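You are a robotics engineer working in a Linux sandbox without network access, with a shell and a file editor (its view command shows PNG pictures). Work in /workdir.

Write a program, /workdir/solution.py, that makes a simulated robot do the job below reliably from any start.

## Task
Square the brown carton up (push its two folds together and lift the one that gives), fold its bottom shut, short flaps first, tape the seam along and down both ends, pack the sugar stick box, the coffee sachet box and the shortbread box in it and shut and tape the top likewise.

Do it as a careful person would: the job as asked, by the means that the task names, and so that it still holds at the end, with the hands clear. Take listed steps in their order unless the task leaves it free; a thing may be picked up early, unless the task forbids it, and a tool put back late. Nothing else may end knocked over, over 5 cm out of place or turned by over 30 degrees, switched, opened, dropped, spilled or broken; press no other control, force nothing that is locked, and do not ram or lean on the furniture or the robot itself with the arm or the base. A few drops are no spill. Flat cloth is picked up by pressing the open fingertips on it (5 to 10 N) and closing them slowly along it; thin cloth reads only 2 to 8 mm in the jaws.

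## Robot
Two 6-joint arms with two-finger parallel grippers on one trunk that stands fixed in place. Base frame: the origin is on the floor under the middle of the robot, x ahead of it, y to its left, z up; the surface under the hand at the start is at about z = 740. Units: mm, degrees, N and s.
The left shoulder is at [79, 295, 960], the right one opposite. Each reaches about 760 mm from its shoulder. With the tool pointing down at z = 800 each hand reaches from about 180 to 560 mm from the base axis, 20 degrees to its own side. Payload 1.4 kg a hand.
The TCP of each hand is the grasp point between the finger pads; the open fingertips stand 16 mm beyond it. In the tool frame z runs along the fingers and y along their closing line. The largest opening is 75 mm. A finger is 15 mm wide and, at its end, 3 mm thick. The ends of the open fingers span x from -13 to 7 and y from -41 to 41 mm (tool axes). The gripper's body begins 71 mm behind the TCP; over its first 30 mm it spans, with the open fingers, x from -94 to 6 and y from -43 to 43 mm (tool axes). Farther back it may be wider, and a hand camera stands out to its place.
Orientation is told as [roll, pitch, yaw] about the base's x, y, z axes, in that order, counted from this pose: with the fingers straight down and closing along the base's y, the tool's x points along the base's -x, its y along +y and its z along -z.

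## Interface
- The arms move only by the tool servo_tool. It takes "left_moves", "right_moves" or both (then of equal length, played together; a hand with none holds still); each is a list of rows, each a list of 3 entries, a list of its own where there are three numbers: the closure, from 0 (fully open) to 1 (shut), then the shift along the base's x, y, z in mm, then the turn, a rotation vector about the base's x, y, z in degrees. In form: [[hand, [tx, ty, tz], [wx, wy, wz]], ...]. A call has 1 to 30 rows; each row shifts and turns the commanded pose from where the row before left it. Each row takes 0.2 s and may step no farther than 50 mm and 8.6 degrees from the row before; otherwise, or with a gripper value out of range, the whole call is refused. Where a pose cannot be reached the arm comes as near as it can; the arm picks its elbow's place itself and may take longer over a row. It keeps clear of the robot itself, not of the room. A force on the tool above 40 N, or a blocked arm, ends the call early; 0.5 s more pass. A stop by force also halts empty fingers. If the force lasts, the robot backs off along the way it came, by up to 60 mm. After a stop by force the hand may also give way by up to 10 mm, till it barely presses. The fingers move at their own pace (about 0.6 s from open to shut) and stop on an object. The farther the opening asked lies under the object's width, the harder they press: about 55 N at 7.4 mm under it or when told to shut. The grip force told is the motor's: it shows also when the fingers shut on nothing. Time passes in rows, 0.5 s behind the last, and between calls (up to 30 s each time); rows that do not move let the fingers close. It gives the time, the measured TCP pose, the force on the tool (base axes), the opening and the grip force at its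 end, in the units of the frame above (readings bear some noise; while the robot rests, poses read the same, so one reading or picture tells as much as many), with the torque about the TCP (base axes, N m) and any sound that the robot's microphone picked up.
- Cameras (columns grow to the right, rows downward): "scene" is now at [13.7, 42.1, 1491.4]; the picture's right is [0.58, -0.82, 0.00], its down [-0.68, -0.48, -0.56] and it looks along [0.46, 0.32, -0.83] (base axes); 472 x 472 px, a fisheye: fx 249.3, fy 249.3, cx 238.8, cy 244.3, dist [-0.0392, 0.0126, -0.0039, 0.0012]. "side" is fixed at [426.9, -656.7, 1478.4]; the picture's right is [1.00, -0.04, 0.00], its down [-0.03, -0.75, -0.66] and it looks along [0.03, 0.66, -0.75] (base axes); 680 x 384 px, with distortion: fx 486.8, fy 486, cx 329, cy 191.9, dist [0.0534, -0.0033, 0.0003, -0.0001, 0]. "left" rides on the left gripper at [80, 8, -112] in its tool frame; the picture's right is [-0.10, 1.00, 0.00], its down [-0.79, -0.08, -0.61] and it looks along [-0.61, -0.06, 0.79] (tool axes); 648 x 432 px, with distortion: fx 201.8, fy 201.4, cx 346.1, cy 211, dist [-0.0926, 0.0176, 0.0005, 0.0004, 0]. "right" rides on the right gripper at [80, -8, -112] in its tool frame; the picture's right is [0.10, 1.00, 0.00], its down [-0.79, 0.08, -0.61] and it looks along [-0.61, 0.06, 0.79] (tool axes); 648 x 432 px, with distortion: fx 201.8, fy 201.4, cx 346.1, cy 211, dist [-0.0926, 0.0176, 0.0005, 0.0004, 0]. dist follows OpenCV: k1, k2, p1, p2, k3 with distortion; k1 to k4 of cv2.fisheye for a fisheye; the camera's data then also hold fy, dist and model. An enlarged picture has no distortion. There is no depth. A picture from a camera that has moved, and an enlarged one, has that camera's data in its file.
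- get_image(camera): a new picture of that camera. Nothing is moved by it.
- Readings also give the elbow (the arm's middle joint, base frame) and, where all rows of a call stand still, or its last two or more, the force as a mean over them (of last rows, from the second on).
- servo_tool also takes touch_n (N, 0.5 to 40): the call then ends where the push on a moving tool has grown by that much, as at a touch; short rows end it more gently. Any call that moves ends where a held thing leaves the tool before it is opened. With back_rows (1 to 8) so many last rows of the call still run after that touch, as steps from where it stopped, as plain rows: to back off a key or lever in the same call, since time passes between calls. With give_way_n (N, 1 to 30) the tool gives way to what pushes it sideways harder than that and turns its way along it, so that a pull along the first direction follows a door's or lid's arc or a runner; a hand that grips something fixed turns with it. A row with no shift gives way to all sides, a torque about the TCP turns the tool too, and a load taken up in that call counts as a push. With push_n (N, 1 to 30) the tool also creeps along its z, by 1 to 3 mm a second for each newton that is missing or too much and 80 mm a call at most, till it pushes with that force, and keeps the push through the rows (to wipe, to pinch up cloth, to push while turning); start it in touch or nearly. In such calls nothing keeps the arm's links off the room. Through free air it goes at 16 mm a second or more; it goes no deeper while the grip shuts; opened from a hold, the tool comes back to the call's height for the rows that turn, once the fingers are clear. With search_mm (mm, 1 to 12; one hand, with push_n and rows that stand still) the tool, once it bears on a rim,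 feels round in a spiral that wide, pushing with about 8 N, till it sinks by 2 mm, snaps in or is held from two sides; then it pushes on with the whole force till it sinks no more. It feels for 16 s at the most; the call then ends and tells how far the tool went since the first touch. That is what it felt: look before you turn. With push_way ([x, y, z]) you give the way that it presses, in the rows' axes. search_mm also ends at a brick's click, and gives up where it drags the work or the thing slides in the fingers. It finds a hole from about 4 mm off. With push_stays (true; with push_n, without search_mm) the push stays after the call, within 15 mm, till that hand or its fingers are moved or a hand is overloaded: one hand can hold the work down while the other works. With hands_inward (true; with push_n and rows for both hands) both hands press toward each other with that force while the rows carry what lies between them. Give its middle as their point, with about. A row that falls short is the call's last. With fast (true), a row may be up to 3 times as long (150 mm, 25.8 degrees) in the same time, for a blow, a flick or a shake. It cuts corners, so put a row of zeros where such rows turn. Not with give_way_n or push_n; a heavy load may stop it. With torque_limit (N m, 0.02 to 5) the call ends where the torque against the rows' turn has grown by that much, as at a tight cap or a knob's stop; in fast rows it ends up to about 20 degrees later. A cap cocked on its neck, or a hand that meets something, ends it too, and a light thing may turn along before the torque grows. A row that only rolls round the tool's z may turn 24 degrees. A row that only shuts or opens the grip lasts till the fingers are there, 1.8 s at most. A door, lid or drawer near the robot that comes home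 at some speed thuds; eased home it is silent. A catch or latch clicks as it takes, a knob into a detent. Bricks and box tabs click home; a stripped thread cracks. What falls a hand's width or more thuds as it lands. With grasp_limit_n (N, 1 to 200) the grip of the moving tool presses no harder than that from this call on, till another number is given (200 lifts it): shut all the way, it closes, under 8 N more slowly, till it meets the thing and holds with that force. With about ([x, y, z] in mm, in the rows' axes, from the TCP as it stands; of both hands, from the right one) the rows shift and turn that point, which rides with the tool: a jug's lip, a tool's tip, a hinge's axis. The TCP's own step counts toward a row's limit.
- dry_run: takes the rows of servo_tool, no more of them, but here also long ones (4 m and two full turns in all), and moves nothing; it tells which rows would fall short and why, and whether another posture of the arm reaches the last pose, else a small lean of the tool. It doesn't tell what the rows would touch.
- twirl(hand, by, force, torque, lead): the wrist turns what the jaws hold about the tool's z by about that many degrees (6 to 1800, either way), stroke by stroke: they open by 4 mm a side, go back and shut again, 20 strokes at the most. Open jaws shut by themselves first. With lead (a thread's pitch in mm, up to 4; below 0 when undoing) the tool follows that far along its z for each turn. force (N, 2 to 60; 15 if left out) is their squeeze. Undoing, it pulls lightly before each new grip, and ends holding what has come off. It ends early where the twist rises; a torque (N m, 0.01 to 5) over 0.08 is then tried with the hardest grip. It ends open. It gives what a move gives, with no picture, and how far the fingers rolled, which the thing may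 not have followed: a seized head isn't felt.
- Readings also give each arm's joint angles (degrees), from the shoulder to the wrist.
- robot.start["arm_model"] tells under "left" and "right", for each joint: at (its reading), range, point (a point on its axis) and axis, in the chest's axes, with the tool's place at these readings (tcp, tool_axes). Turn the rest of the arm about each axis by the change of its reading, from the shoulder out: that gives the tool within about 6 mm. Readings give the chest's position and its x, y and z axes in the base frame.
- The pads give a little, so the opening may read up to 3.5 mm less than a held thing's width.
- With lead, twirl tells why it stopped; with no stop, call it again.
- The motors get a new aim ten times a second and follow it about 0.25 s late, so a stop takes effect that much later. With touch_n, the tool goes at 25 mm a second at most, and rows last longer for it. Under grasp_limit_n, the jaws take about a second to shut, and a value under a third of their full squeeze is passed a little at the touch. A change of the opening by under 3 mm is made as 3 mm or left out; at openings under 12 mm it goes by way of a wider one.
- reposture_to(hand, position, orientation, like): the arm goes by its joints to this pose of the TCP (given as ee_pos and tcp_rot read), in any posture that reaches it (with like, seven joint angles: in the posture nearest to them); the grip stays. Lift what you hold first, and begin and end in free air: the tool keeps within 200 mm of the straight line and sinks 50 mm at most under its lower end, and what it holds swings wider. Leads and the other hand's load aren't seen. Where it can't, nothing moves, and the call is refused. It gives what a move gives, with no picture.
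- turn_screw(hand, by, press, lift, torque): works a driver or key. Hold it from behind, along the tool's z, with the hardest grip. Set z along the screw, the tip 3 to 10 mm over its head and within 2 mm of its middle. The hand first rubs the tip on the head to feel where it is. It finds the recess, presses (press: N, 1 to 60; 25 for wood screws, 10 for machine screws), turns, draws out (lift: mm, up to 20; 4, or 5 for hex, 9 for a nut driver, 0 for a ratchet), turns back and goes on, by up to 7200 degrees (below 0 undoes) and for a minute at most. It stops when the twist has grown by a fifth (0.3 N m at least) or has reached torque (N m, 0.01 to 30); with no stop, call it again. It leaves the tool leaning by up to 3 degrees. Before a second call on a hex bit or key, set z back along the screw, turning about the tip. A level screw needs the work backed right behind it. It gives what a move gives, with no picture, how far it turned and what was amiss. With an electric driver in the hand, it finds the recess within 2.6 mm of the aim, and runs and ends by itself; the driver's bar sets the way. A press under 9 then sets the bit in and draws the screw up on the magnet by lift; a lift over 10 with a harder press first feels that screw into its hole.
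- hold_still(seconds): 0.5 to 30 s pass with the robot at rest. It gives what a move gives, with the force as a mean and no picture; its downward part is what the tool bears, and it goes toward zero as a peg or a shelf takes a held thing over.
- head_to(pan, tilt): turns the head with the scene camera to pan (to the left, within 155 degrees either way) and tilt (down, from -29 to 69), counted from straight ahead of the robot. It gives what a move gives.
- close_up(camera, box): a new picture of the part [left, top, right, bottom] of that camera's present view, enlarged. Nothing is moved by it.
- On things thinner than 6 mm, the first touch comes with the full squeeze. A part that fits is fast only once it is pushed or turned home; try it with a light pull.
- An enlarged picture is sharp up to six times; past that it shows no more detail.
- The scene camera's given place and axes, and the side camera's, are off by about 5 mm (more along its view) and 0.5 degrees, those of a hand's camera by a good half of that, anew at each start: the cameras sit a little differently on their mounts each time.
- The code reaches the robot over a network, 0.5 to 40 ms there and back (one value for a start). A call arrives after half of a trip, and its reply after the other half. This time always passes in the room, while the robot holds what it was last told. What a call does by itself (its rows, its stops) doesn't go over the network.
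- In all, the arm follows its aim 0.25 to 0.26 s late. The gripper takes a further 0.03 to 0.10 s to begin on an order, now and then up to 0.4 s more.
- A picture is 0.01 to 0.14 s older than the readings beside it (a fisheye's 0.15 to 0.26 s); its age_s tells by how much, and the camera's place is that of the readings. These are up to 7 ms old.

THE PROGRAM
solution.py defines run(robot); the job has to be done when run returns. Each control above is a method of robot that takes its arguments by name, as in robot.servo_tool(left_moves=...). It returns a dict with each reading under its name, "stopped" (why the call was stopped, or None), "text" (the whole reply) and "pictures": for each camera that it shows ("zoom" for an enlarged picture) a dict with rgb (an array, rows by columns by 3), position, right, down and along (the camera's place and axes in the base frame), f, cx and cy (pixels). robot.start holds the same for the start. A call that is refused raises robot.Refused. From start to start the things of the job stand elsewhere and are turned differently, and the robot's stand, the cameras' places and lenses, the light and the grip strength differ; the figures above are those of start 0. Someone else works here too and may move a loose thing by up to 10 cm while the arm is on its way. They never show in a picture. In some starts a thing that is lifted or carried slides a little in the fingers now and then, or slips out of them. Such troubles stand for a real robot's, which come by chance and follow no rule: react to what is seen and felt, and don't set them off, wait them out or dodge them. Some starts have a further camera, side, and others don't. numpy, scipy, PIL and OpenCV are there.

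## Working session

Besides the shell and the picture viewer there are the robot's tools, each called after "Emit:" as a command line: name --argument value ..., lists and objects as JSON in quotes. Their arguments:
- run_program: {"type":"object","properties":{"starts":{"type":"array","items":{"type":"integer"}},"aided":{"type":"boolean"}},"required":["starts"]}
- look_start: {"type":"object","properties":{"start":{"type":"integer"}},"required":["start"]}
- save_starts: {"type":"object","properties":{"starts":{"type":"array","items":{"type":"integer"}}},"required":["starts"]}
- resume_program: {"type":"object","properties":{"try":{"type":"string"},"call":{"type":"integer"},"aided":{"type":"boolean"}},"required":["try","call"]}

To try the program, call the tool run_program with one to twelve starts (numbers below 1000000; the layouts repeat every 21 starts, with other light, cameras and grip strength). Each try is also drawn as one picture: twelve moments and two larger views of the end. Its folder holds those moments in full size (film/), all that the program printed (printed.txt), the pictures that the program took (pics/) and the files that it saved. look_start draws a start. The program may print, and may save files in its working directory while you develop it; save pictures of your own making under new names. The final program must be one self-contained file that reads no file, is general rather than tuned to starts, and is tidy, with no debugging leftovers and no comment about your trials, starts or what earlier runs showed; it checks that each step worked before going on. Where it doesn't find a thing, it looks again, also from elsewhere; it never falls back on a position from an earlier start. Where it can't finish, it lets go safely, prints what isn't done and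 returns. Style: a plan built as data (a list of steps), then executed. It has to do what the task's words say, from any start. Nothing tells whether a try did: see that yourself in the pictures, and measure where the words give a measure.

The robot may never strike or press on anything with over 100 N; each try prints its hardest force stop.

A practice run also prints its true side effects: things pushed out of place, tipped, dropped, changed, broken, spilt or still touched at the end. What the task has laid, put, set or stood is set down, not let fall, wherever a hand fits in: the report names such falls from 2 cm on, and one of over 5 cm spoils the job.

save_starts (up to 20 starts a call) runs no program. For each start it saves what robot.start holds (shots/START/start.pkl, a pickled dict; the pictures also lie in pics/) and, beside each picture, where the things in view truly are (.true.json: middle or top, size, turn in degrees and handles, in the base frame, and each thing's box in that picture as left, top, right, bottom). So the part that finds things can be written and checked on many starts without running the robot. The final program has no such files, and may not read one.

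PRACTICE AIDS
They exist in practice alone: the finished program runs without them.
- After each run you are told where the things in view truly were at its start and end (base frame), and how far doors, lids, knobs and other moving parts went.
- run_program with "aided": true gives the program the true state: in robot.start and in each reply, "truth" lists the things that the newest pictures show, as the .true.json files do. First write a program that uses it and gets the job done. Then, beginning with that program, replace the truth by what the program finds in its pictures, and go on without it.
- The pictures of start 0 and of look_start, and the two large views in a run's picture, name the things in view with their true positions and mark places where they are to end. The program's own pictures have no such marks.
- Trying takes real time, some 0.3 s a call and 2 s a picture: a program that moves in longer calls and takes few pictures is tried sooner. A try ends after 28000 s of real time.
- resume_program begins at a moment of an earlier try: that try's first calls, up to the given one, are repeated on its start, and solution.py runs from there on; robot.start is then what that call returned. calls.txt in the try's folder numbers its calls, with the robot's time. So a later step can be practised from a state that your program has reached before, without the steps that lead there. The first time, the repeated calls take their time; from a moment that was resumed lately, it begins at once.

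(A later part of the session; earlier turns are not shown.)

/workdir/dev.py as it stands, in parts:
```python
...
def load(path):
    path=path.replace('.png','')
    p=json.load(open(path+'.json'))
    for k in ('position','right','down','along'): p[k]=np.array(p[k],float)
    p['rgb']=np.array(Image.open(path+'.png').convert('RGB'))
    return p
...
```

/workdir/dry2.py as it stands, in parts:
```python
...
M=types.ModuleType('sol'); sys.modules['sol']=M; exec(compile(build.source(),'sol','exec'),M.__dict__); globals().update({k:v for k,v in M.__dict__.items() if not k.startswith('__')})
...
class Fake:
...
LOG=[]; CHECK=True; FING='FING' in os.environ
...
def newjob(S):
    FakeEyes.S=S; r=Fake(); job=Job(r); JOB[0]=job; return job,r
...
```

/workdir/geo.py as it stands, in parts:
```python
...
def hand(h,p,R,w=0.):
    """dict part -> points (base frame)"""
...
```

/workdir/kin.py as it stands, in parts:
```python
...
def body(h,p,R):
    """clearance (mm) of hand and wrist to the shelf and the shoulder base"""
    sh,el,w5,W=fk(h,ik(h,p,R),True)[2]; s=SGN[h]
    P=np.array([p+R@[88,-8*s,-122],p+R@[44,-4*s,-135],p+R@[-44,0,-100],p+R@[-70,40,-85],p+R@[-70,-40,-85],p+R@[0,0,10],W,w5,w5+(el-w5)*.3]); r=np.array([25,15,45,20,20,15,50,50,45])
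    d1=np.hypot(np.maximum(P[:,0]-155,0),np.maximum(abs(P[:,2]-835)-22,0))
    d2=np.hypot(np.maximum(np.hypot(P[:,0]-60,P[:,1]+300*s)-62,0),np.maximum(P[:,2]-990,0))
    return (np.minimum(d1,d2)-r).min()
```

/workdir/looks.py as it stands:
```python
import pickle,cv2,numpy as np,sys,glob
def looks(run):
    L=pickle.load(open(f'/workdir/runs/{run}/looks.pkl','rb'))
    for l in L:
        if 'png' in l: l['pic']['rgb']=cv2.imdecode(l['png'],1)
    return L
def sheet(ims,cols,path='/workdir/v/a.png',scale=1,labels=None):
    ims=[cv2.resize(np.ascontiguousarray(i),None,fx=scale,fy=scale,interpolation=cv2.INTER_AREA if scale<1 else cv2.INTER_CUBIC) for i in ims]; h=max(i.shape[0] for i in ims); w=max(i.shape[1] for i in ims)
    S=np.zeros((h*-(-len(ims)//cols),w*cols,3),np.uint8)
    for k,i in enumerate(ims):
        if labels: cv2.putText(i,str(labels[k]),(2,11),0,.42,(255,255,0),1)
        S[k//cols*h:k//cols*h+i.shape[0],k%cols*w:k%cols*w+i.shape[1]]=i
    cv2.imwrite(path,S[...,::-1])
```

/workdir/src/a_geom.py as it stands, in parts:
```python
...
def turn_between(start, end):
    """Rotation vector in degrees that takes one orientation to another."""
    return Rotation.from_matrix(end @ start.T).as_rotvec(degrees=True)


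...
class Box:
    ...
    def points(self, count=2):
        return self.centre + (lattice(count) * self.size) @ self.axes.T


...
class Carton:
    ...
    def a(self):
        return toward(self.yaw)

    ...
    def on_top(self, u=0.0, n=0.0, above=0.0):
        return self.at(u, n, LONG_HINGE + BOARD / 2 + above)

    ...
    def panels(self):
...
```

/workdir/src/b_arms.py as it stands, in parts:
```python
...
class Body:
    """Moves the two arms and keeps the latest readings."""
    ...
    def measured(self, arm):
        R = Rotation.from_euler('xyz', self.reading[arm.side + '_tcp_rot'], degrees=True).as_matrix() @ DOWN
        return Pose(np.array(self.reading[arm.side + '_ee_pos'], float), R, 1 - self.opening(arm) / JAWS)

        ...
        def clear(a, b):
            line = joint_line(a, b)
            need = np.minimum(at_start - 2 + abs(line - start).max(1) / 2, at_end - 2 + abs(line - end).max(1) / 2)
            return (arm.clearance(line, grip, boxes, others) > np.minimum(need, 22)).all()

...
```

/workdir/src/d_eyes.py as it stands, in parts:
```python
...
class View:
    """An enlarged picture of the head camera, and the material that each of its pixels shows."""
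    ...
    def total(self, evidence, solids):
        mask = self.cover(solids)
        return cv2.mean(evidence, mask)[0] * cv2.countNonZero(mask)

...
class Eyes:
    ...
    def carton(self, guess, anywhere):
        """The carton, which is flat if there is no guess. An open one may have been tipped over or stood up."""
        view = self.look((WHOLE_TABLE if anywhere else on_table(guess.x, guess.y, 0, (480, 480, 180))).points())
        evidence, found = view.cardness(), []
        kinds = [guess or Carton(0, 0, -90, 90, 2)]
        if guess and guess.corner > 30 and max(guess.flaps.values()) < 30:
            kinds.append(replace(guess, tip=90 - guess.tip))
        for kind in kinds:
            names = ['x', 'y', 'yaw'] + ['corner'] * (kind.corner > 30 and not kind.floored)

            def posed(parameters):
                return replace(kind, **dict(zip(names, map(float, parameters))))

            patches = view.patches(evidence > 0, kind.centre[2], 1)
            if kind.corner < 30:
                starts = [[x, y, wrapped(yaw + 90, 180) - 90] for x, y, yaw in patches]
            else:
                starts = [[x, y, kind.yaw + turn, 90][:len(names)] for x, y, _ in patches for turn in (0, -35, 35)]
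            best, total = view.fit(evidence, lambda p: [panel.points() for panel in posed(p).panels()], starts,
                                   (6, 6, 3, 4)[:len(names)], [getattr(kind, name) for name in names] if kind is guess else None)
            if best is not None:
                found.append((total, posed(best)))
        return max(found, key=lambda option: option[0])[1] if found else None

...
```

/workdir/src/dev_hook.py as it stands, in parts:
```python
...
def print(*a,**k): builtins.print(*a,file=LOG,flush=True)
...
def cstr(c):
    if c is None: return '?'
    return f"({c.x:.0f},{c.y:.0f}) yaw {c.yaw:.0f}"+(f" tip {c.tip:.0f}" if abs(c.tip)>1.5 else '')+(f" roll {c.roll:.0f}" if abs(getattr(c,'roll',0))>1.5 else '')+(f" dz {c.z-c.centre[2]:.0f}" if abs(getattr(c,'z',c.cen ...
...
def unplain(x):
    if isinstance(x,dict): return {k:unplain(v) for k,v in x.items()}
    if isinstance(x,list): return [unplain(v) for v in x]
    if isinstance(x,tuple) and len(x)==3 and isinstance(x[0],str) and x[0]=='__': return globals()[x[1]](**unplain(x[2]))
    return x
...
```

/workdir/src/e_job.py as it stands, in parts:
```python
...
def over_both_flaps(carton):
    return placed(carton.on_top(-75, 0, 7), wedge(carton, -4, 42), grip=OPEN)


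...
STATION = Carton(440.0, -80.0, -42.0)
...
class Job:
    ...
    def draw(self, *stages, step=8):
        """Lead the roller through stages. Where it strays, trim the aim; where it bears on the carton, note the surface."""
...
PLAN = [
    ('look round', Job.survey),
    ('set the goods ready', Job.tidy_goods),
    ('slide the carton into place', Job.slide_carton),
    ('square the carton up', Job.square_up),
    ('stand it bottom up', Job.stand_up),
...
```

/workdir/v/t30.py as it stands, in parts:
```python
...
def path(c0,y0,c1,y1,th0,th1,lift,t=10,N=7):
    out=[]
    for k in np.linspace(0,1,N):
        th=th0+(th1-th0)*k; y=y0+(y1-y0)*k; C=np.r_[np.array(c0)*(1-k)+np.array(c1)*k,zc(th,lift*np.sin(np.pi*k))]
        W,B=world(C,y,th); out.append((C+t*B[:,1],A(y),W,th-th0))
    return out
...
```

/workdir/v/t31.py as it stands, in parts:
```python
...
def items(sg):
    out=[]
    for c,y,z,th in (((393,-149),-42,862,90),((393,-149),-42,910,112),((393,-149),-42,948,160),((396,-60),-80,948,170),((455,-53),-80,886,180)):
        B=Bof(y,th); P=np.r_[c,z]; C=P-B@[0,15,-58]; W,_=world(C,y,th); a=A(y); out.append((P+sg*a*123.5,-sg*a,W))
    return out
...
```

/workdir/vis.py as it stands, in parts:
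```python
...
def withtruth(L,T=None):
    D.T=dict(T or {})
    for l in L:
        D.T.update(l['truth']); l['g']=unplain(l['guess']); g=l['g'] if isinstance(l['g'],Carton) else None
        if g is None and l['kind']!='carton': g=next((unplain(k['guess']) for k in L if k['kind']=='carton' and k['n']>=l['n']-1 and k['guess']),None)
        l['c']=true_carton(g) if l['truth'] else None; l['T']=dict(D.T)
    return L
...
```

View /workdir/v/b.png

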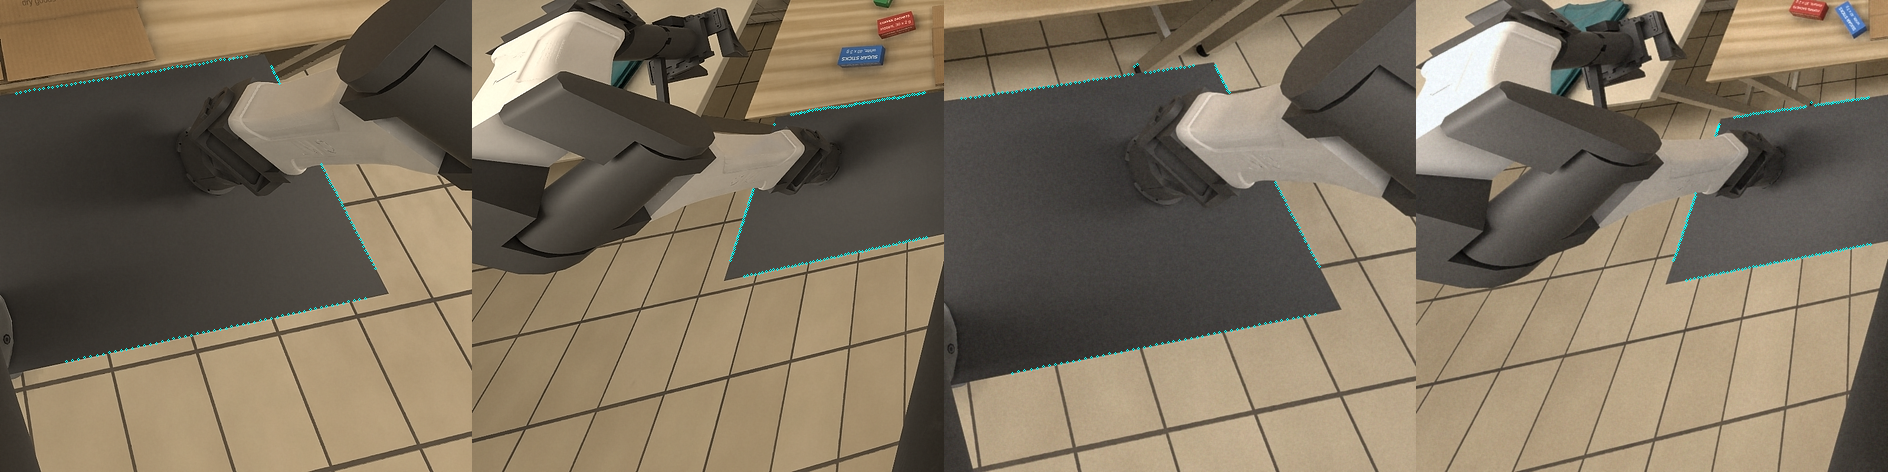

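View /workdir/v/a.png

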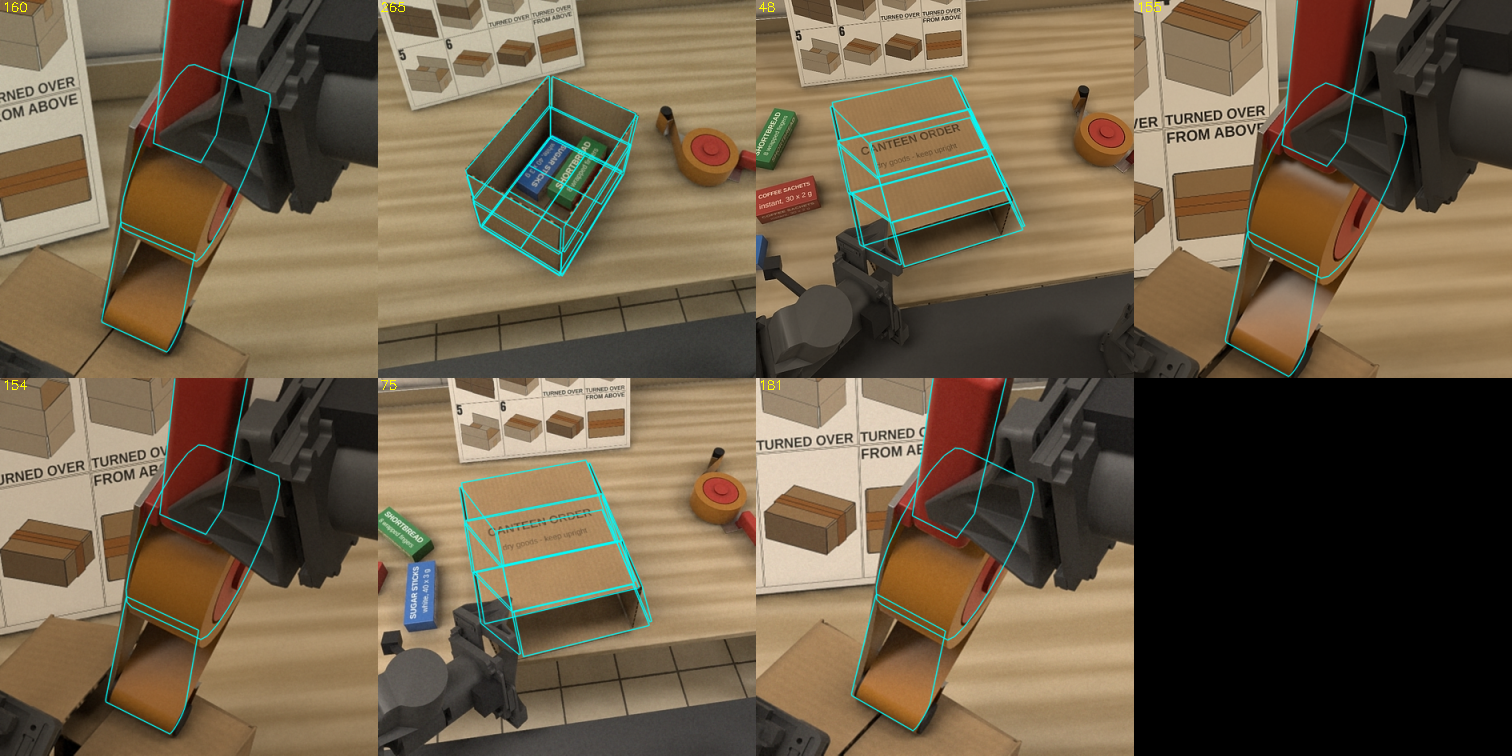

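```bash
cd /workdir; python3 - <<'E'
s=open('src/d_eyes.py').read()
s=s.replace('''            names = ['x', 'y', 'yaw'] + ['corner'] * (kind.corner > 30 and not kind.floored)
''','''            in_sight = not kind.tip or not view.total(1.0 * view.hidden, [panel.points() for panel in kind.panels()])
            names = ['x', 'y', 'yaw'] + ['corner'] * (kind.corner > 30 and not kind.floored and in_sight)
''')
open('src/d_eyes.py','w').write(s)
E
cat > v/c9.py <<'E'
import sys; sys.path.insert(0,'/workdir'); sys.path.insert(0,'/workdir/v')
from e1 import *
ims=[]
for r in sys.argv[1:]:
    L=withtruth(looks(r)); i=[i for i,l in enumerate(L) if l['kind']=='roller'][0]; l=L[i-1]; b=Body(Fake()); b.reading=l['reading']; h=b.measured(b.left); c=l['c']; v=View(l['pic'],l['mount'],l['wood'])
    want=over_both_flaps(STATION)
    print(r,'tips',[((h.p+h.R@[0,y,16]-c.on_top())@c.axes).round() for y in (-38,38)],'turn',turn_between(want.R,h.R)@c.axes,cstr(c))
    Hn=geo.hand('left',h.p,h.R,75); ims.append(draw(l['pic']['rgb'],v,[np.r_[Hn['f+'],Hn['f+tip']],np.r_[Hn['f-'],Hn['f-tip']]])[60:330,80:350])
sheet(ims,4,scale=1.7)
E
python3 v/c9.py 109_start0 109_start2 109_start3 109_start6
```

```text
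109_start0 tips [array([-59., -16.,  13.]), array([-64.,  60.,  15.])] turn [ 5.1 -3.3  1.5] (435,-85) yaw -44 l94 r90 f90 b67
109_start2 tips [array([-55., -30.,  14.]), array([-62.,  46.,  11.])] turn [ 2.5 -2.7  0.8] (434,-82) yaw -46 l93 r90 f90 b84
109_start3 tips [array([-58., -17.,   5.]), array([-64.,  58.,   3.])] turn [ 2.4 -1.3  0.8] (424,-88) yaw -46 l90 r90 f90 b88
109_start6 tips [array([-68., -30.,   6.]), array([-68.,  46.,   3.])] turn [ 2.1 -1.6  0.3] (440,-84) yaw -42 l90 r90 f90 b90
```

View /workdir/v/a.png

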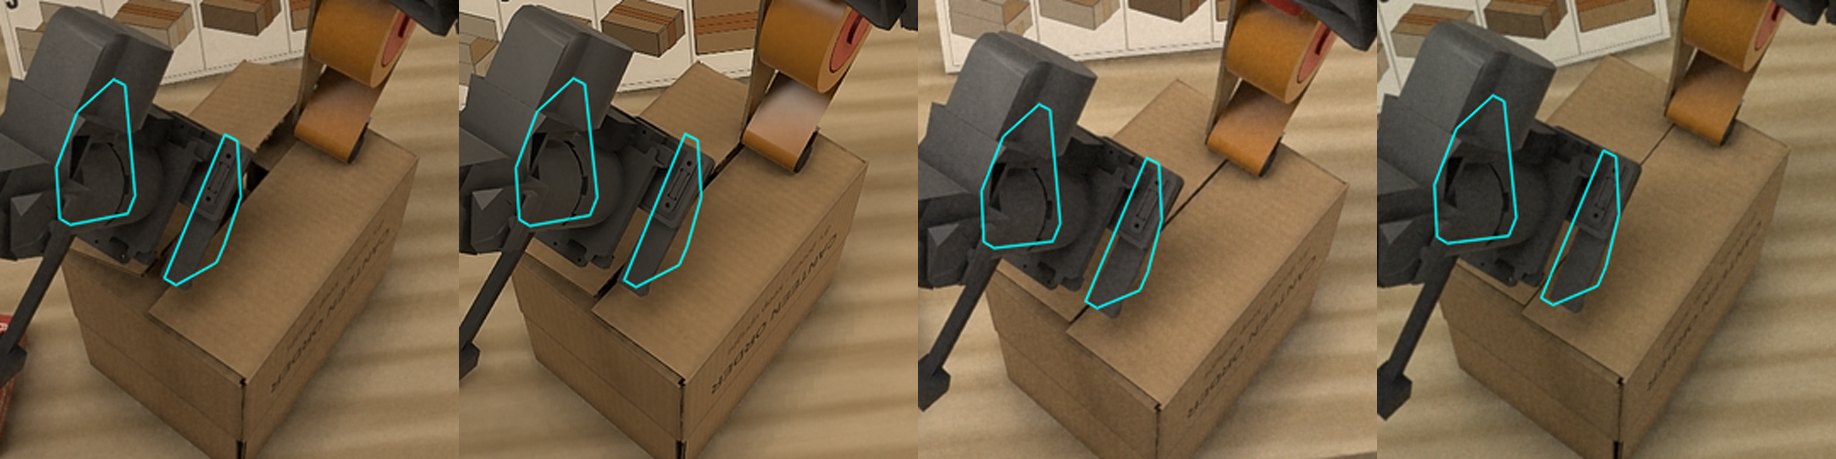

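```bash
cd /workdir; cat > pm.py <<'E'
"""post-mortem zooms of runs -> v/a.png"""
import sys,glob,cv2; from looks import sheet
ims=[]
for r in sys.argv[1:]:
    fs=sorted(glob.glob(f'runs/{r}/pics/*_zoom.png')); ims+=[cv2.imread(f)[...,::-1] for f in fs[-2:]]
ims=[cv2.resize(i,None,fx=400/i.shape[0],fy=400/i.shape[0]) for i in ims]
import numpy as np
rows=[np.hstack(ims[k:k+2]) for k in range(0,len(ims),2)]; sheet(rows,min(2,len(rows)),scale=.85 if len(rows)>1 else 1.2)
E
python3 pm.py 109_start3 109_start2; sed -n '183,199p' runs/109_start3/calls.txt | cut -c1-150
```

```text
183 426.2 s servo_tool
184 426.9 s servo_tool
185 427.6 s servo_tool
186 429.6 s servo_tool
187 431.5 s servo_tool
188 434.2 s servo_tool
189 438.1 s servo_tool
190 438.8 s servo_tool
191 439.5 s servo_tool
192 443.1 s servo_tool
193 444.0 s servo_tool
194 446.7 s servo_tool
195 451.6 s servo_tool
196 455.1 s servo_tool
197 458.6 s servo_tool
198 461.1 s servo_tool
199 461.1 s get_image
```

View /workdir/v/a.png

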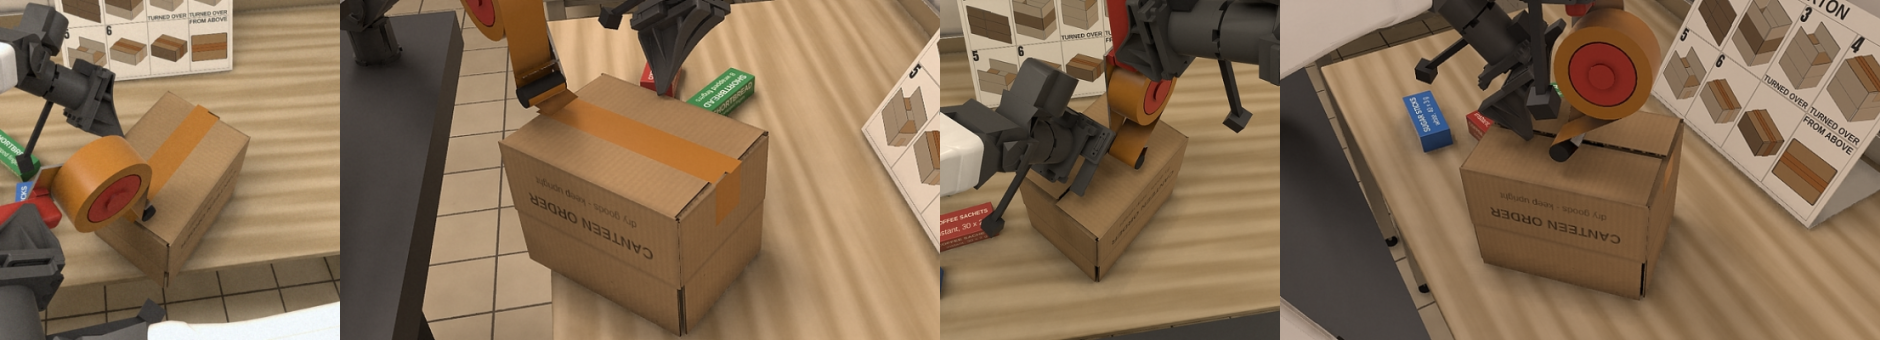

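```bash
cd /workdir; cat > st.py <<'E'
"""st.py RUN:CALL [nsteps] : dry-run from a saved state"""
import sys; sys.path.insert(0,'/workdir')
from vis import *
def restore(spec):
    tr,n=spec.split(':'); st=unplain(pickle.load(open(f'/workdir/runs/{tr}/states.pkl','rb'))[int(n)]); job,r=newjob(int(tr.split('start')[1])%21)
    job.__dict__.update(st['job'])
    for a,x in zip(job.body.arms,st['arms']): a.__dict__.update(x)
    return job,st['next']
if __name__=='__main__':
    job,i=restore(sys.argv[1]); print(cstr(job.carton),job.gun_in_hand)
    for name,step,*a in M.PLAN[i:i+int(sys.argv[2])]:
        try: step(job,*a)
        except Trouble as e: print('TROUBLE',e)
        for w,x,hit in LOG: print(w,*[f'{k}{v}' for k,v in x.items() if v[0]<60 and k!='err'],hit or '')
        LOG.clear()
E
python3 st.py 109_start3:182 1 | tail -16 | cut -c1-170;  python3 st.py 109_start6:161 1 | tail -14 | head -8| cut -c1-170
```

```text
draw:1426<bring_roller:1439 m(36, 'right', 0, 'mid') 
draw:1426<tape_seam:1471 
draw:1426<tape_seam:1472 
draw:1426<tape_seam:1473 m(56, 'right', 1, 'cmd') gun(52,) 
tape_seam:1476 m(24, 'left', 2, 'cmd') 
draw:1426<tape_seam:1479 m(53, 'right', 0, 'cmd') 
draw:1426<tape_seam:1480 m(35, 'right', 0, 'q4') gun(40,) handle(36,) 
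draw:1426<bring_roller:1439 m(26, 'right', 1, 'cmd') gap(47, 'fore', 'f+') gun(25,) handle(15,) 
draw:1426<bring_roller:1439 m(26, 'right', 0, 'cmd') gap(57, 'fore', 'f-') gun(47,) handle(20,) 
draw:1426<tape_seam:1483 m(22, 'right', 1, 'cmd') gun(49,) handle(27,) 
draw:1426<tape_seam:1484 m(22, 'right', 0, 'cmd') handle(34,) 
draw:1426<tape_seam:1485 m(22, 'right', 0, 'cmd') handle(41,) 
tape_seam:1486 m(30, 'right', 0, 'mid') gun(58,) handle(53,) 
draw:1426<tape_seam:1487 m(37, 'right', 0, 'cmd') gun(47,) handle(44,) 
tape_seam:1488 m(24, 'left', 1, 'cmd') gun(49,) handle(45,) 
park:911<tape_seam:1489 m(25, 'left', 0, 'cmd') 
draw:1426<tape_seam:1472 
draw:1426<tape_seam:1473 m(58, 'right', 1, 'cmd') gun(55,) 
tape_seam:1476 m(32, 'left', 2, 'cmd') 
draw:1426<tape_seam:1479 m(51, 'right', 0, 'cmd') gun(58,) 
draw:1426<tape_seam:1480 m(36, 'right', 0, 'q4') gun(55,) handle(51,) 
draw:1426<bring_roller:1439 m(28, 'right', 1, 'cmd') gap(59, 'fore', 'f+') gun(43,) handle(35,) 
draw:1426<bring_roller:1439 m(27, 'right', 0, 'cmd') gun(58,) handle(36,) 
draw:1426<tape_seam:1483 m(25, 'right', 1, 'cmd') handle(42,) 
```

```bash
cd /workdir && ls && wc -l src/*.py && cat src/a_geom.py src/b_arms.py
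```

```text
__pycache__
bot.py
build.py
dev.py
dry.py
dry2.py
fitk.py
geo.py
gun.py
kin.py
lab.py
last.sh
lib0.py
looks.py
mont.py
overview.py
pics
pm.py
pr.sh
raw.pkl
runs
s2.py
shots
solution.py
src
srch.py
st.py
start0
v
vis.py
  259 src/a_geom.py
  233 src/b_arms.py
   46 src/c_things.py
  278 src/d_eyes.py
  150 src/dev_hook.py
  730 src/e_job.py
   10 src/f_run.py
 1706 total
"""Square a flat carton up, tape its bottom, pack three boxes in it and tape its top."""
import re
from dataclasses import dataclass, field, replace
from functools import cache, cached_property, partial

import cv2
import numpy as np
from scipy.optimize import least_squares, minimize
from scipy.spatial.transform import Rotation

X, Y, Z = np.eye(3)
TABLE = 740.0


class Trouble(Exception):
    """A step did not go as planned."""


class Slipped(Trouble):
    """A held thing left the fingers."""


# ---------------------------------------------------------------- geometry

def cos_sin(degrees):
    return np.cos(np.radians(degrees)), np.sin(np.radians(degrees))


def unit(v):
    return np.asarray(v, float) / np.linalg.norm(v)


def rot(axis, degrees):
    return cv2.Rodrigues(unit(axis) * np.radians(degrees))[0]


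def turn_between(start, end):
    """Rotation vector in degrees that takes one orientation to another."""
    return Rotation.from_matrix(end @ start.T).as_rotvec(degrees=True)


def turned(vector):
    return cv2.Rodrigues(np.radians(np.asarray(vector, float)))[0]


def heading(v):
    return np.degrees(np.arctan2(v[1], v[0]))


def toward(degrees):
    return np.array([*cos_sin(degrees), 0.0])


def wrapped(degrees, period=360):
    return (degrees + period / 2) % period - period / 2


def lookup(x, table):
    """Interpolate the further columns of a table at x in its first column."""
    table = np.array(table, float)
    return [np.interp(x, table[:, 0], column) for column in table.T[1:]]


@cache
def lattice(count):
    return np.stack(np.meshgrid(*[np.linspace(-.5, .5, count)] * 3), -1).reshape(-1, 3)


@dataclass
class Box:
    centre: np.ndarray
    axes: np.ndarray
    size: np.ndarray

    def distance(self, points):
        d = abs((points - self.centre) @ self.axes) - np.asarray(self.size) / 2
        return np.linalg.norm(np.maximum(d, 0), axis=-1) + np.minimum(d.max(-1), 0)

    def points(self, count=2):
        return self.centre + (lattice(count) * self.size) @ self.axes.T


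# ---------------------------------------------------------------- the carton

LENGTH, WIDTH, BOARD, FLAP = 240.0, 170.0, 3.5, 86.0
LONG_HINGE, SHORT_HINGE = 51.0, 47.0
SIDES = ('left', 'right', 'front', 'back')


@dataclass
class Flap:
    hinge: np.ndarray
    up: np.ndarray
    inward: np.ndarray

    def along(self, angle):
        c, s = cos_sin(angle)
        return self.up * c + self.inward * s

    def outward(self, angle):
        c, s = cos_sin(angle)
        return self.up * s - self.inward * c


@dataclass
class Carton:
    """The carton as the robot faces it: a runs to the right, n from front to back, t to the end worked on."""
    x: float
    y: float
    yaw: float
    tip: float = 0.0
    corner: float = 90.0
    floored: bool = False
    flaps: dict = field(default_factory=lambda: dict.fromkeys(SIDES, 0.0))

    @property
    def a(self):
        return toward(self.yaw)

    @cached_property
    def axes(self):
        return rot(self.a, self.tip) @ rot(Z, self.yaw)

    @property
    def n(self):
        return self.axes[:, 1]

    @property
    def t(self):
        return self.axes[:, 2]

    @property
    def foot(self):
        """How far the carton reaches from its middle toward its other end."""
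        return LONG_HINGE + (BOARD / 2 if self.floored else FLAP)

    @cached_property
    def centre(self):
        c, s = cos_sin(self.tip)
        half = WIDTH / 2 * cos_sin(self.corner)[1] + BOARD
        return np.array([self.x, self.y, TABLE + self.foot * abs(c) + half * abs(s)])

    def standing_at(self, point):
        return replace(self, x=point[0], y=point[1])

    def between(self, other, share):
        """This carton, some share of the way to the place of another."""
        return replace(self, **{key: getattr(self, key) * (1 - share) + getattr(other, key) * share for key in ('x', 'y', 'yaw', 'tip')})

    def at(self, u=0.0, n=0.0, t=0.0):
        return self.centre + self.axes @ [u, n, t]

    def on_top(self, u=0.0, n=0.0, above=0.0):
        return self.at(u, n, LONG_HINGE + BOARD / 2 + above)

    def flap(self, side, end=1):
        a, n, t = self.axes.T
        c, s = cos_sin(self.corner)
        across, sign = a * c + n * s, 1 if side in ('right', 'back') else -1
        if side in ('left', 'right'):
            hinge, inward = sign * LENGTH / 2 * a + end * SHORT_HINGE * t, sign * (n * c - a * s)
        else:
            hinge, inward = sign * WIDTH / 2 * across + end * LONG_HINGE * t, -sign * n
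        return Flap(self.centre + hinge - inward * BOARD / 2, end * t, inward)

    def panels(self):
        boxes = []
        for side in SIDES:
            span, half = (WIDTH, SHORT_HINGE) if side in ('left', 'right') else (LENGTH, LONG_HINGE)
            top = self.flap(side)
            hinge = np.cross(top.up, top.inward)
            parts = [(top, 0, -2 * half, span), (top, self.flaps[side], FLAP, span - 6),
                     (self.flap(side, -1), 90 * self.floored, FLAP, span - 6)]
            for flap, angle, reach, breadth in parts:
                along, out = flap.along(angle), flap.outward(angle)
                boxes.append(Box(flap.hinge + along * reach / 2, np.array([hinge, along, out]).T,
                                 np.array([breadth, abs(reach), BOARD])))
        return boxes


# ---------------------------------------------------------------- the hands

DOWN = np.diag([-1.0, 1.0, -1.0])
TIP = np.array([0.0, 0.0, 16.0])
OPEN, HALF, SHUT = 0.0, 0.5, 1.0
JAWS = 75.0


@dataclass
class Pose:
    """Where a hand is to be, how far shut, and the force and torque it is to exert there."""
    p: np.ndarray
    R: np.ndarray
    grip: float = SHUT
    wrench: np.ndarray = field(default_factory=lambda: np.zeros(6))

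    def shifted(self, by):
        return replace(self, p=self.p + by)

    def backed(self, by):
        return self.shifted(-by * self.R[:, 2])

    def gripping(self, grip):
        return replace(self, grip=grip)

    def pushing(self, force, at=TIP):
        return replace(self, wrench=self.wrench + np.r_[force, np.cross(self.R @ at / 1000, force)])

    def relaxed(self):
        return replace(self, wrench=np.zeros(6))


def pointing(z, x):
    z = unit(z)
    x = unit(x - z * (x @ z))
    return np.c_[x, np.cross(z, x), z]


def tilted(direction, tilt, roll=0.0):
    """Fingers tilted from straight down toward a heading, then rolled about themselves."""
    return rot(Z, direction) @ rot(Y, -tilt) @ DOWN @ rot(Z, roll)


def placed(point, R, spot=TIP, grip=SHUT):
    """The pose that has a spot of the hand at a point."""
    return Pose(point - R @ spot, R, grip)


def finger_outline(lengths):
    share = (16 - np.array(lengths, float)) / 81
    return np.array([[x, y, 16 - 81 * k] for k in share for x in (-8 - 86 * k, 7 - k) for y in (-3 - 6 * k, 3 + 6 * k)])


FINGERS = finger_outline(np.linspace(16, -40, 29))
FINGERTIP = finger_outline([16, 10])


def touching(point, direction, R):
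    """Shut fingertips just touching a surface at a point, coming along a direction."""
    pose = placed(point, R, np.array([0, 0, 13.0]))
    return pose.shifted(-direction * ((pose.p + FINGERTIP @ R.T - point) @ direction).max())


def pinching(flap, angle, offset, slant, radius=62):
    """Jaws astride a flap, offset along its hinge and slanted along it (a vector as long as the angle)."""
    c, s = cos_sin(np.linalg.norm(slant))
    along, way = flap.along(angle), unit(slant)
    return Pose(flap.hinge + radius * along + offset, pointing(way * s - along * c, -way * c - along * s))


def pressing(flap, angle, radius, offset, R, force=0.0, gap=0.0, grip=SHUT):
    """Fingers on the outside of a flap; the force is that which it would take near the flap's rim."""
    along, out = flap.along(angle), flap.outward(angle)
    pose = placed(flap.hinge + radius * along + offset, R, TIP, grip)
    outline = FINGERS + np.sign(FINGERS) * Y * JAWS * (1 - grip) / 2
    points = pose.p + outline @ R.T - flap.hinge
    heights = np.where(points @ along < FLAP, points @ out, np.inf)
    first = heights.argmin()
    return pose.shifted(out * (1 + gap - heights[first])).pushing(-out * force * 72 / (points[first] @ along), outline[first])


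# ---------------------------------------------------------------- the arms

JOINT_LOW = np.array([-148, -88, 14, -88, 2, -118.0])
JOINT_HIGH = np.array([173, 118, 175, 88, 178, 118.0])
JOINT_STIFFNESS = np.array([80, 80, 80, 15, 12, 10.0])
UPPER_ARM, FOREARM, WRIST_LINK = 264.0, np.array([245.0, 0.0, 60.0]), 74.0
WRIST_TO_TCP = np.array([44.0, 0.0, 166.3])
FLANGE = np.array([[0, 0, 1.0], [0, 1, 0], [-1, 0, 0]])
SHELF = Box(np.array([0, 0, 835.0]), np.eye(3), np.array([310, 1000, 44]))
TABLE_TOP = Box(np.array([700, 0, TABLE - 50]), np.eye(3), np.array([1040, 3000, 100]))


class Arm:
    """Kinematics, softness and bulk of one arm, and what it was last told."""

    def __init__(self, side):
        self.side, self.sign = side, -1 if side == 'left' else 1
        self.base = np.array([60, -300.0 * self.sign, 960])
        self.pose = self.aim = None
        self.load = np.zeros((0, 4))
        self.weight = 0.0
        self.mass_centre = np.zeros(3)

    def chain(self, q):
        """The TCP's place and axes, and each joint's place and axis."""
        R = rot(Z, self.sign * q[0])
        places, axes = [self.base, self.base + R @ [20, 0, 0]], [self.sign * Z] + [R[:, 1]] * 3
        for angle, link in ((q[1], UPPER_ARM * Z), (q[2] - 90, FOREARM), (q[3], WRIST_LINK * X)):
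            R = R @ rot(Y, angle)
            places.append(places[-1] + R @ link)
        axes.append(-self.sign * R[:, 2])
        R = R @ rot(Z, -self.sign * (q[4] - 90))
        axes.append(self.sign * R[:, 0])
        R = R @ rot(X, self.sign * q[5]) @ FLANGE
        return places[-1] + R @ WRIST_TO_TCP, R, np.array(places + places[-1:]), np.array(axes)

    def joints(self, pose):
        """Joint angles for a pose; beyond reach, the elbow's angle falls below its range."""
        wrist = pose.p - pose.R @ WRIST_TO_TCP - self.base
        swing = heading(wrist)
        M = rot(Z, -swing) @ pose.R @ FLANGE.T
        pitch = wrapped(np.degrees(np.arctan2(-M[2, 0], M[0, 0])) - 60) + 60
        c, s = cos_sin(pitch)
        out, up = np.hypot(*wrist[:2]) - 20 - WRIST_LINK * c, wrist[2] + WRIST_LINK * s
        fore, span = np.linalg.norm(FOREARM), np.hypot(out, up)
        bend = np.arccos(np.clip((span ** 2 - UPPER_ARM ** 2 - fore ** 2) / (2 * UPPER_ARM * fore), -1, 1))
        lift = np.degrees(np.arctan2(out, up) - np.arctan2(fore * np.sin(bend), UPPER_ARM + fore * np.cos(bend)))
        elbow = np.degrees(bend + np.arctan2(FOREARM[2], FOREARM[0])) - max(0.0, span - UPPER_ARM - fore)
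        return np.array([self.sign * swing, lift, elbow, pitch + 90 - lift - elbow,
                         90 - self.sign * np.degrees(np.arcsin(np.clip(M[1, 0], -1, 1))),
                         self.sign * np.degrees(np.arctan2(-M[1, 2], M[1, 1]))])

    def margin(self, pose):
        """Degrees left to the nearest joint limit."""
        q = self.joints(pose)
        return np.minimum(q - JOINT_LOW, JOINT_HIGH - q).min()

    def command(self, pose):
        """The aim beyond a pose that makes the soft joints exert the pose's wrench there."""
        q = self.joints(pose)
        if self.margin(pose) < 0:
            raise Trouble(f'the {self.side} hand cannot reach {pose.p.round()}')
        _, _, places, axes = self.chain(q)
        torque = (axes * (pose.wrench[3:] + np.cross((pose.p - places) / 1000, pose.wrench[:3]))).sum(1)
        q = np.clip(q + np.degrees(torque / JOINT_STIFFNESS), JOINT_LOW + 1, JOINT_HIGH - 1)
        return Pose(*self.chain(q)[:2], pose.grip)

    def firmly(self, pose, direction, most=22.0, stretch=88.0):
        """A pose that pushes as hard as the arm can without counting as blocked."""
        give = np.linalg.norm(self.command(pose.pushing(10 * direction)).p - pose.p) / 10
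        return pose.pushing(direction * min(most, stretch / give))

    def bearing(self, pose):
        return pose.pushing(self.weight * Z, self.mass_centre)

    def eased(self, pose, spot=np.zeros(3), spare=8.0):
        """The pose, tilted outward about a spot of the hand as far as it takes to reach it."""
        axis = np.cross(pose.p - self.base, Z)
        options = [placed(pose.p + pose.R @ spot, rot(axis, tilt) @ pose.R, spot, pose.grip) for tilt in range(0, 60, 2)]
        return next((option for option in options if self.margin(option) > spare), pose)

    def balls(self, q, grip):
        """Balls (x, y, z, radius) that cover the hand, its load and the arm."""
        p, R, places, _ = self.chain(q)
        half = JAWS * (1 - grip) / 2
        finger = [(0, 1, 9, 8), (-8, 3, -8, 13), (-4, 4, -33, 12), (-35, 6, -33, 19), (-4, 4, -58, 12),
                  (-45, 5, -58, 21), (-80, 3, -60, 13)]
        hand = [(x, side * (half + y), z, r) for x, y, z, r in finger for side in (-1, 1)]
        hand += [(x, y, -86, 20) for x in (-78, -44, -10) for y in (-27, 0, 27)]
        hand += [(-44, 0, -130, 33), (88, -8 * self.sign, -122, 21), (35, 0, -130, 14)]
        hand = np.r_[np.array(hand, float), self.load]
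        elbow, bend, wrist = places[2:5]
        links = [(*wrist, 45), (*bend, 45)] + [(*(bend + (elbow - bend) * k), 42) for k in (.25, .5, .75, 1)]
        return np.r_[np.c_[p + hand[:, :3] @ R.T, hand[:, 3]], links]

    def clearance(self, path, grip, boxes, others):
        """Least gap between the arm at each of some joint angles and boxes or other balls."""
        balls = np.array([self.balls(q, grip) for q in path])
        centres, radii = balls[..., :3], balls[..., 3]
        offset = centres - self.base
        column = np.hypot(np.maximum(np.hypot(offset[..., 0], offset[..., 1]) - 62, 0), np.maximum(offset[..., 2] - 30, 0))
        gaps = [column] + [box.distance(centres) for box in [SHELF, TABLE_TOP, *boxes]]
        gaps.append((np.linalg.norm(centres[:, :, None] - others[:, :3], axis=-1) - others[:, 3]).min(-1) - 25)
        return (np.min(gaps, 0) - radii).min(1)


def joint_line(start, end, step=4.0):
    return np.linspace(start, end, int(abs((end - start) * [2, 2, 1.5, 1, 1, .7]).max() / step) + 2)


def find_route(start, end, clear):
    """Joint angles from start to end, by a few random detours if the direct way is not clear."""
    if clear(start, end):
        return [start, end]
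    random = np.random.default_rng(0)
    trees = [[[start]], [[end]]]
    for attempt in range(600):
        grown, other = trees[attempt % 2], trees[1 - attempt % 2]
        branch = grown[random.integers(len(grown)) if attempt % 4 > 1 else 0]
        aim = other[0][0] if random.random() < .5 else branch[-1]
        via = branch[-1] + (aim - branch[-1]) * random.random() + random.normal(size=6) * random.uniform(4, 25)
        via = np.clip(via, JOINT_LOW + 8, JOINT_HIGH - 8)
        if not clear(branch[-1], via):
            continue
        grown.append(branch + [via])
        for meeting in sorted(other, key=lambda b: np.linalg.norm(b[-1] - via))[:2]:
            if clear(via, meeting[-1]):
                route = (grown[-1] + meeting[::-1])[::1 if attempt % 2 == 0 else -1]
                for i in range(len(route) - 2, 0, -1):
                    if clear(route[i - 1], route[i + 1]):
                        del route[i]
                return route
    return None


class Body:
    """Moves the two arms and keeps the latest readings."""

    def __init__(self, robot):
        self.robot, self.reading, self.sounds = robot, robot.start, ''
        self.left, self.right = self.arms = Arm('left'), Arm('right')
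        for arm in self.arms:
            self.resync(arm, 1 - self.opening(arm) / JAWS)

    def call(self, name, **arguments):
        reply = getattr(self.robot, name)(**arguments)
        if 'left_ee_pos' in reply:
            self.reading = reply
        self.sounds += ''.join(line for line in reply['text'].split('\n') if 'heard' in line)
        return reply

    def opening(self, arm):
        return self.reading[arm.side + '_grip_width']

    def measured(self, arm):
        R = Rotation.from_euler('xyz', self.reading[arm.side + '_tcp_rot'], degrees=True).as_matrix() @ DOWN
        return Pose(np.array(self.reading[arm.side + '_ee_pos'], float), R, 1 - self.opening(arm) / JAWS)

    def balls(self):
        hands = {arm: self.measured(arm) for arm in self.arms}
        return np.concatenate([arm.balls(arm.joints(hand), hand.grip) for arm, hand in hands.items()])

    def resync(self, arm, grip):
        arm.pose = arm.aim = self.measured(arm).gripping(float(np.clip(grip, 0, 1)))

    def wait(self, seconds):
        self.call('hold_still', seconds=seconds)

    def play(self, paths, step, turn, options):
        """Play the lists of poses in paths together; gives why it ended early, if it did, and at which pose."""
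        rows, aims, stage = {arm: [] for arm in paths}, {arm: [arm.aim] for arm in paths}, []
        for i in range(max(map(len, paths.values()))):
            goals = {arm: arm.command(path[min(i, len(path) - 1)]) for arm, path in paths.items()}
            steps = {arm: (goal.p - aims[arm][-1].p, turn_between(aims[arm][-1].R, goal.R)) for arm, goal in goals.items()}
            count = int(max(max(np.linalg.norm(d) / step, np.linalg.norm(w) / turn) for d, w in steps.values())) + 1
            stage += [i] * count
            for arm, (d, w) in steps.items():
                for _ in range(count):
                    rows[arm].append([float(goals[arm].grip), (d / count).tolist(), (w / count).tolist()])
                    aims[arm].append(Pose(aims[arm][-1].p + d / count, turned(w / count) @ aims[arm][-1].R, goals[arm].grip))
        for first in range(0, len(stage), 30):
            reply = self.call('servo_tool', **{arm.side + '_moves': rows[arm][first:first + 30] for arm in paths}, **options)
            row = re.search(r'row (\d+)', reply['stopped'] or '')
            last = min(first + (int(row[1]) if row else 30), len(stage))
            for arm in paths:
                arm.aim = aims[arm][last]
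            if reply['stopped'] or 'out of reach' in reply['text']:
                for arm in self.arms if reply['stopped'] else paths:
                    self.resync(arm, arm.aim.grip)
                return reply['stopped'] or 'a pose was out of reach', stage[last - 1]
        for arm, path in paths.items():
            arm.pose = path[-1]
        return None, None

    def move(self, paths, step=20.0, turn=7.0, **options):
        """Lead arms through their lists of poses. A stop relaxes both arms, so an idle one takes up its push again."""
        idle = {arm: [arm.pose] for arm in self.arms if arm not in paths and arm.pose.wrench.any()}
        reason, stage = self.play(paths, step, turn, options)
        if reason and idle:
            self.play(idle, 20, 7, {})
        if reason and 'force' in reason:
            reason, _ = self.play({arm: path[min(stage, len(path) - 1):] for arm, path in paths.items()}, step * .6, turn, options)
        if reason:
            raise (Slipped if 'left the tool' in reason else Trouble)(reason)

    def go(self, arm, *path, **options):
        self.move({arm: path}, **options)

    def route(self, arm, goal, boxes):
        """Poses that take an arm to a goal clear of the boxes and of the other arm."""
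        other = self.arms[arm is self.left]
        others = np.r_[other.balls(other.joints(other.aim), other.aim.grip), other.balls(other.joints(other.pose), other.aim.grip)]
        start, end = arm.joints(arm.pose), arm.joints(goal)
        if arm.margin(goal) < 0:
            raise Trouble(f'the {arm.side} hand cannot reach {goal.p.round()}')
        grip = min(arm.pose.grip, goal.grip)
        at_start, at_end = arm.clearance([start, end], grip, boxes, others)

        def clear(a, b):
            line = joint_line(a, b)
            need = np.minimum(at_start - 2 + abs(line - start).max(1) / 2, at_end - 2 + abs(line - end).max(1) / 2)
            return (arm.clearance(line, grip, boxes, others) > np.minimum(need, 22)).all()

        corners = find_route(start, end, clear)
        if corners is None:
            raise Trouble(f'no clear way for the {arm.side} hand')
        poses = [Pose(*arm.chain(q)[:2], goal.grip) for a, b in zip(corners, corners[1:]) for q in joint_line(a, b, 7)[1:]]
        return [arm.bearing(pose) for pose in poses]

    def travel(self, arm, goal, boxes):
        self.go(arm, *self.route(arm, goal, boxes), step=35, turn=8.4)
```

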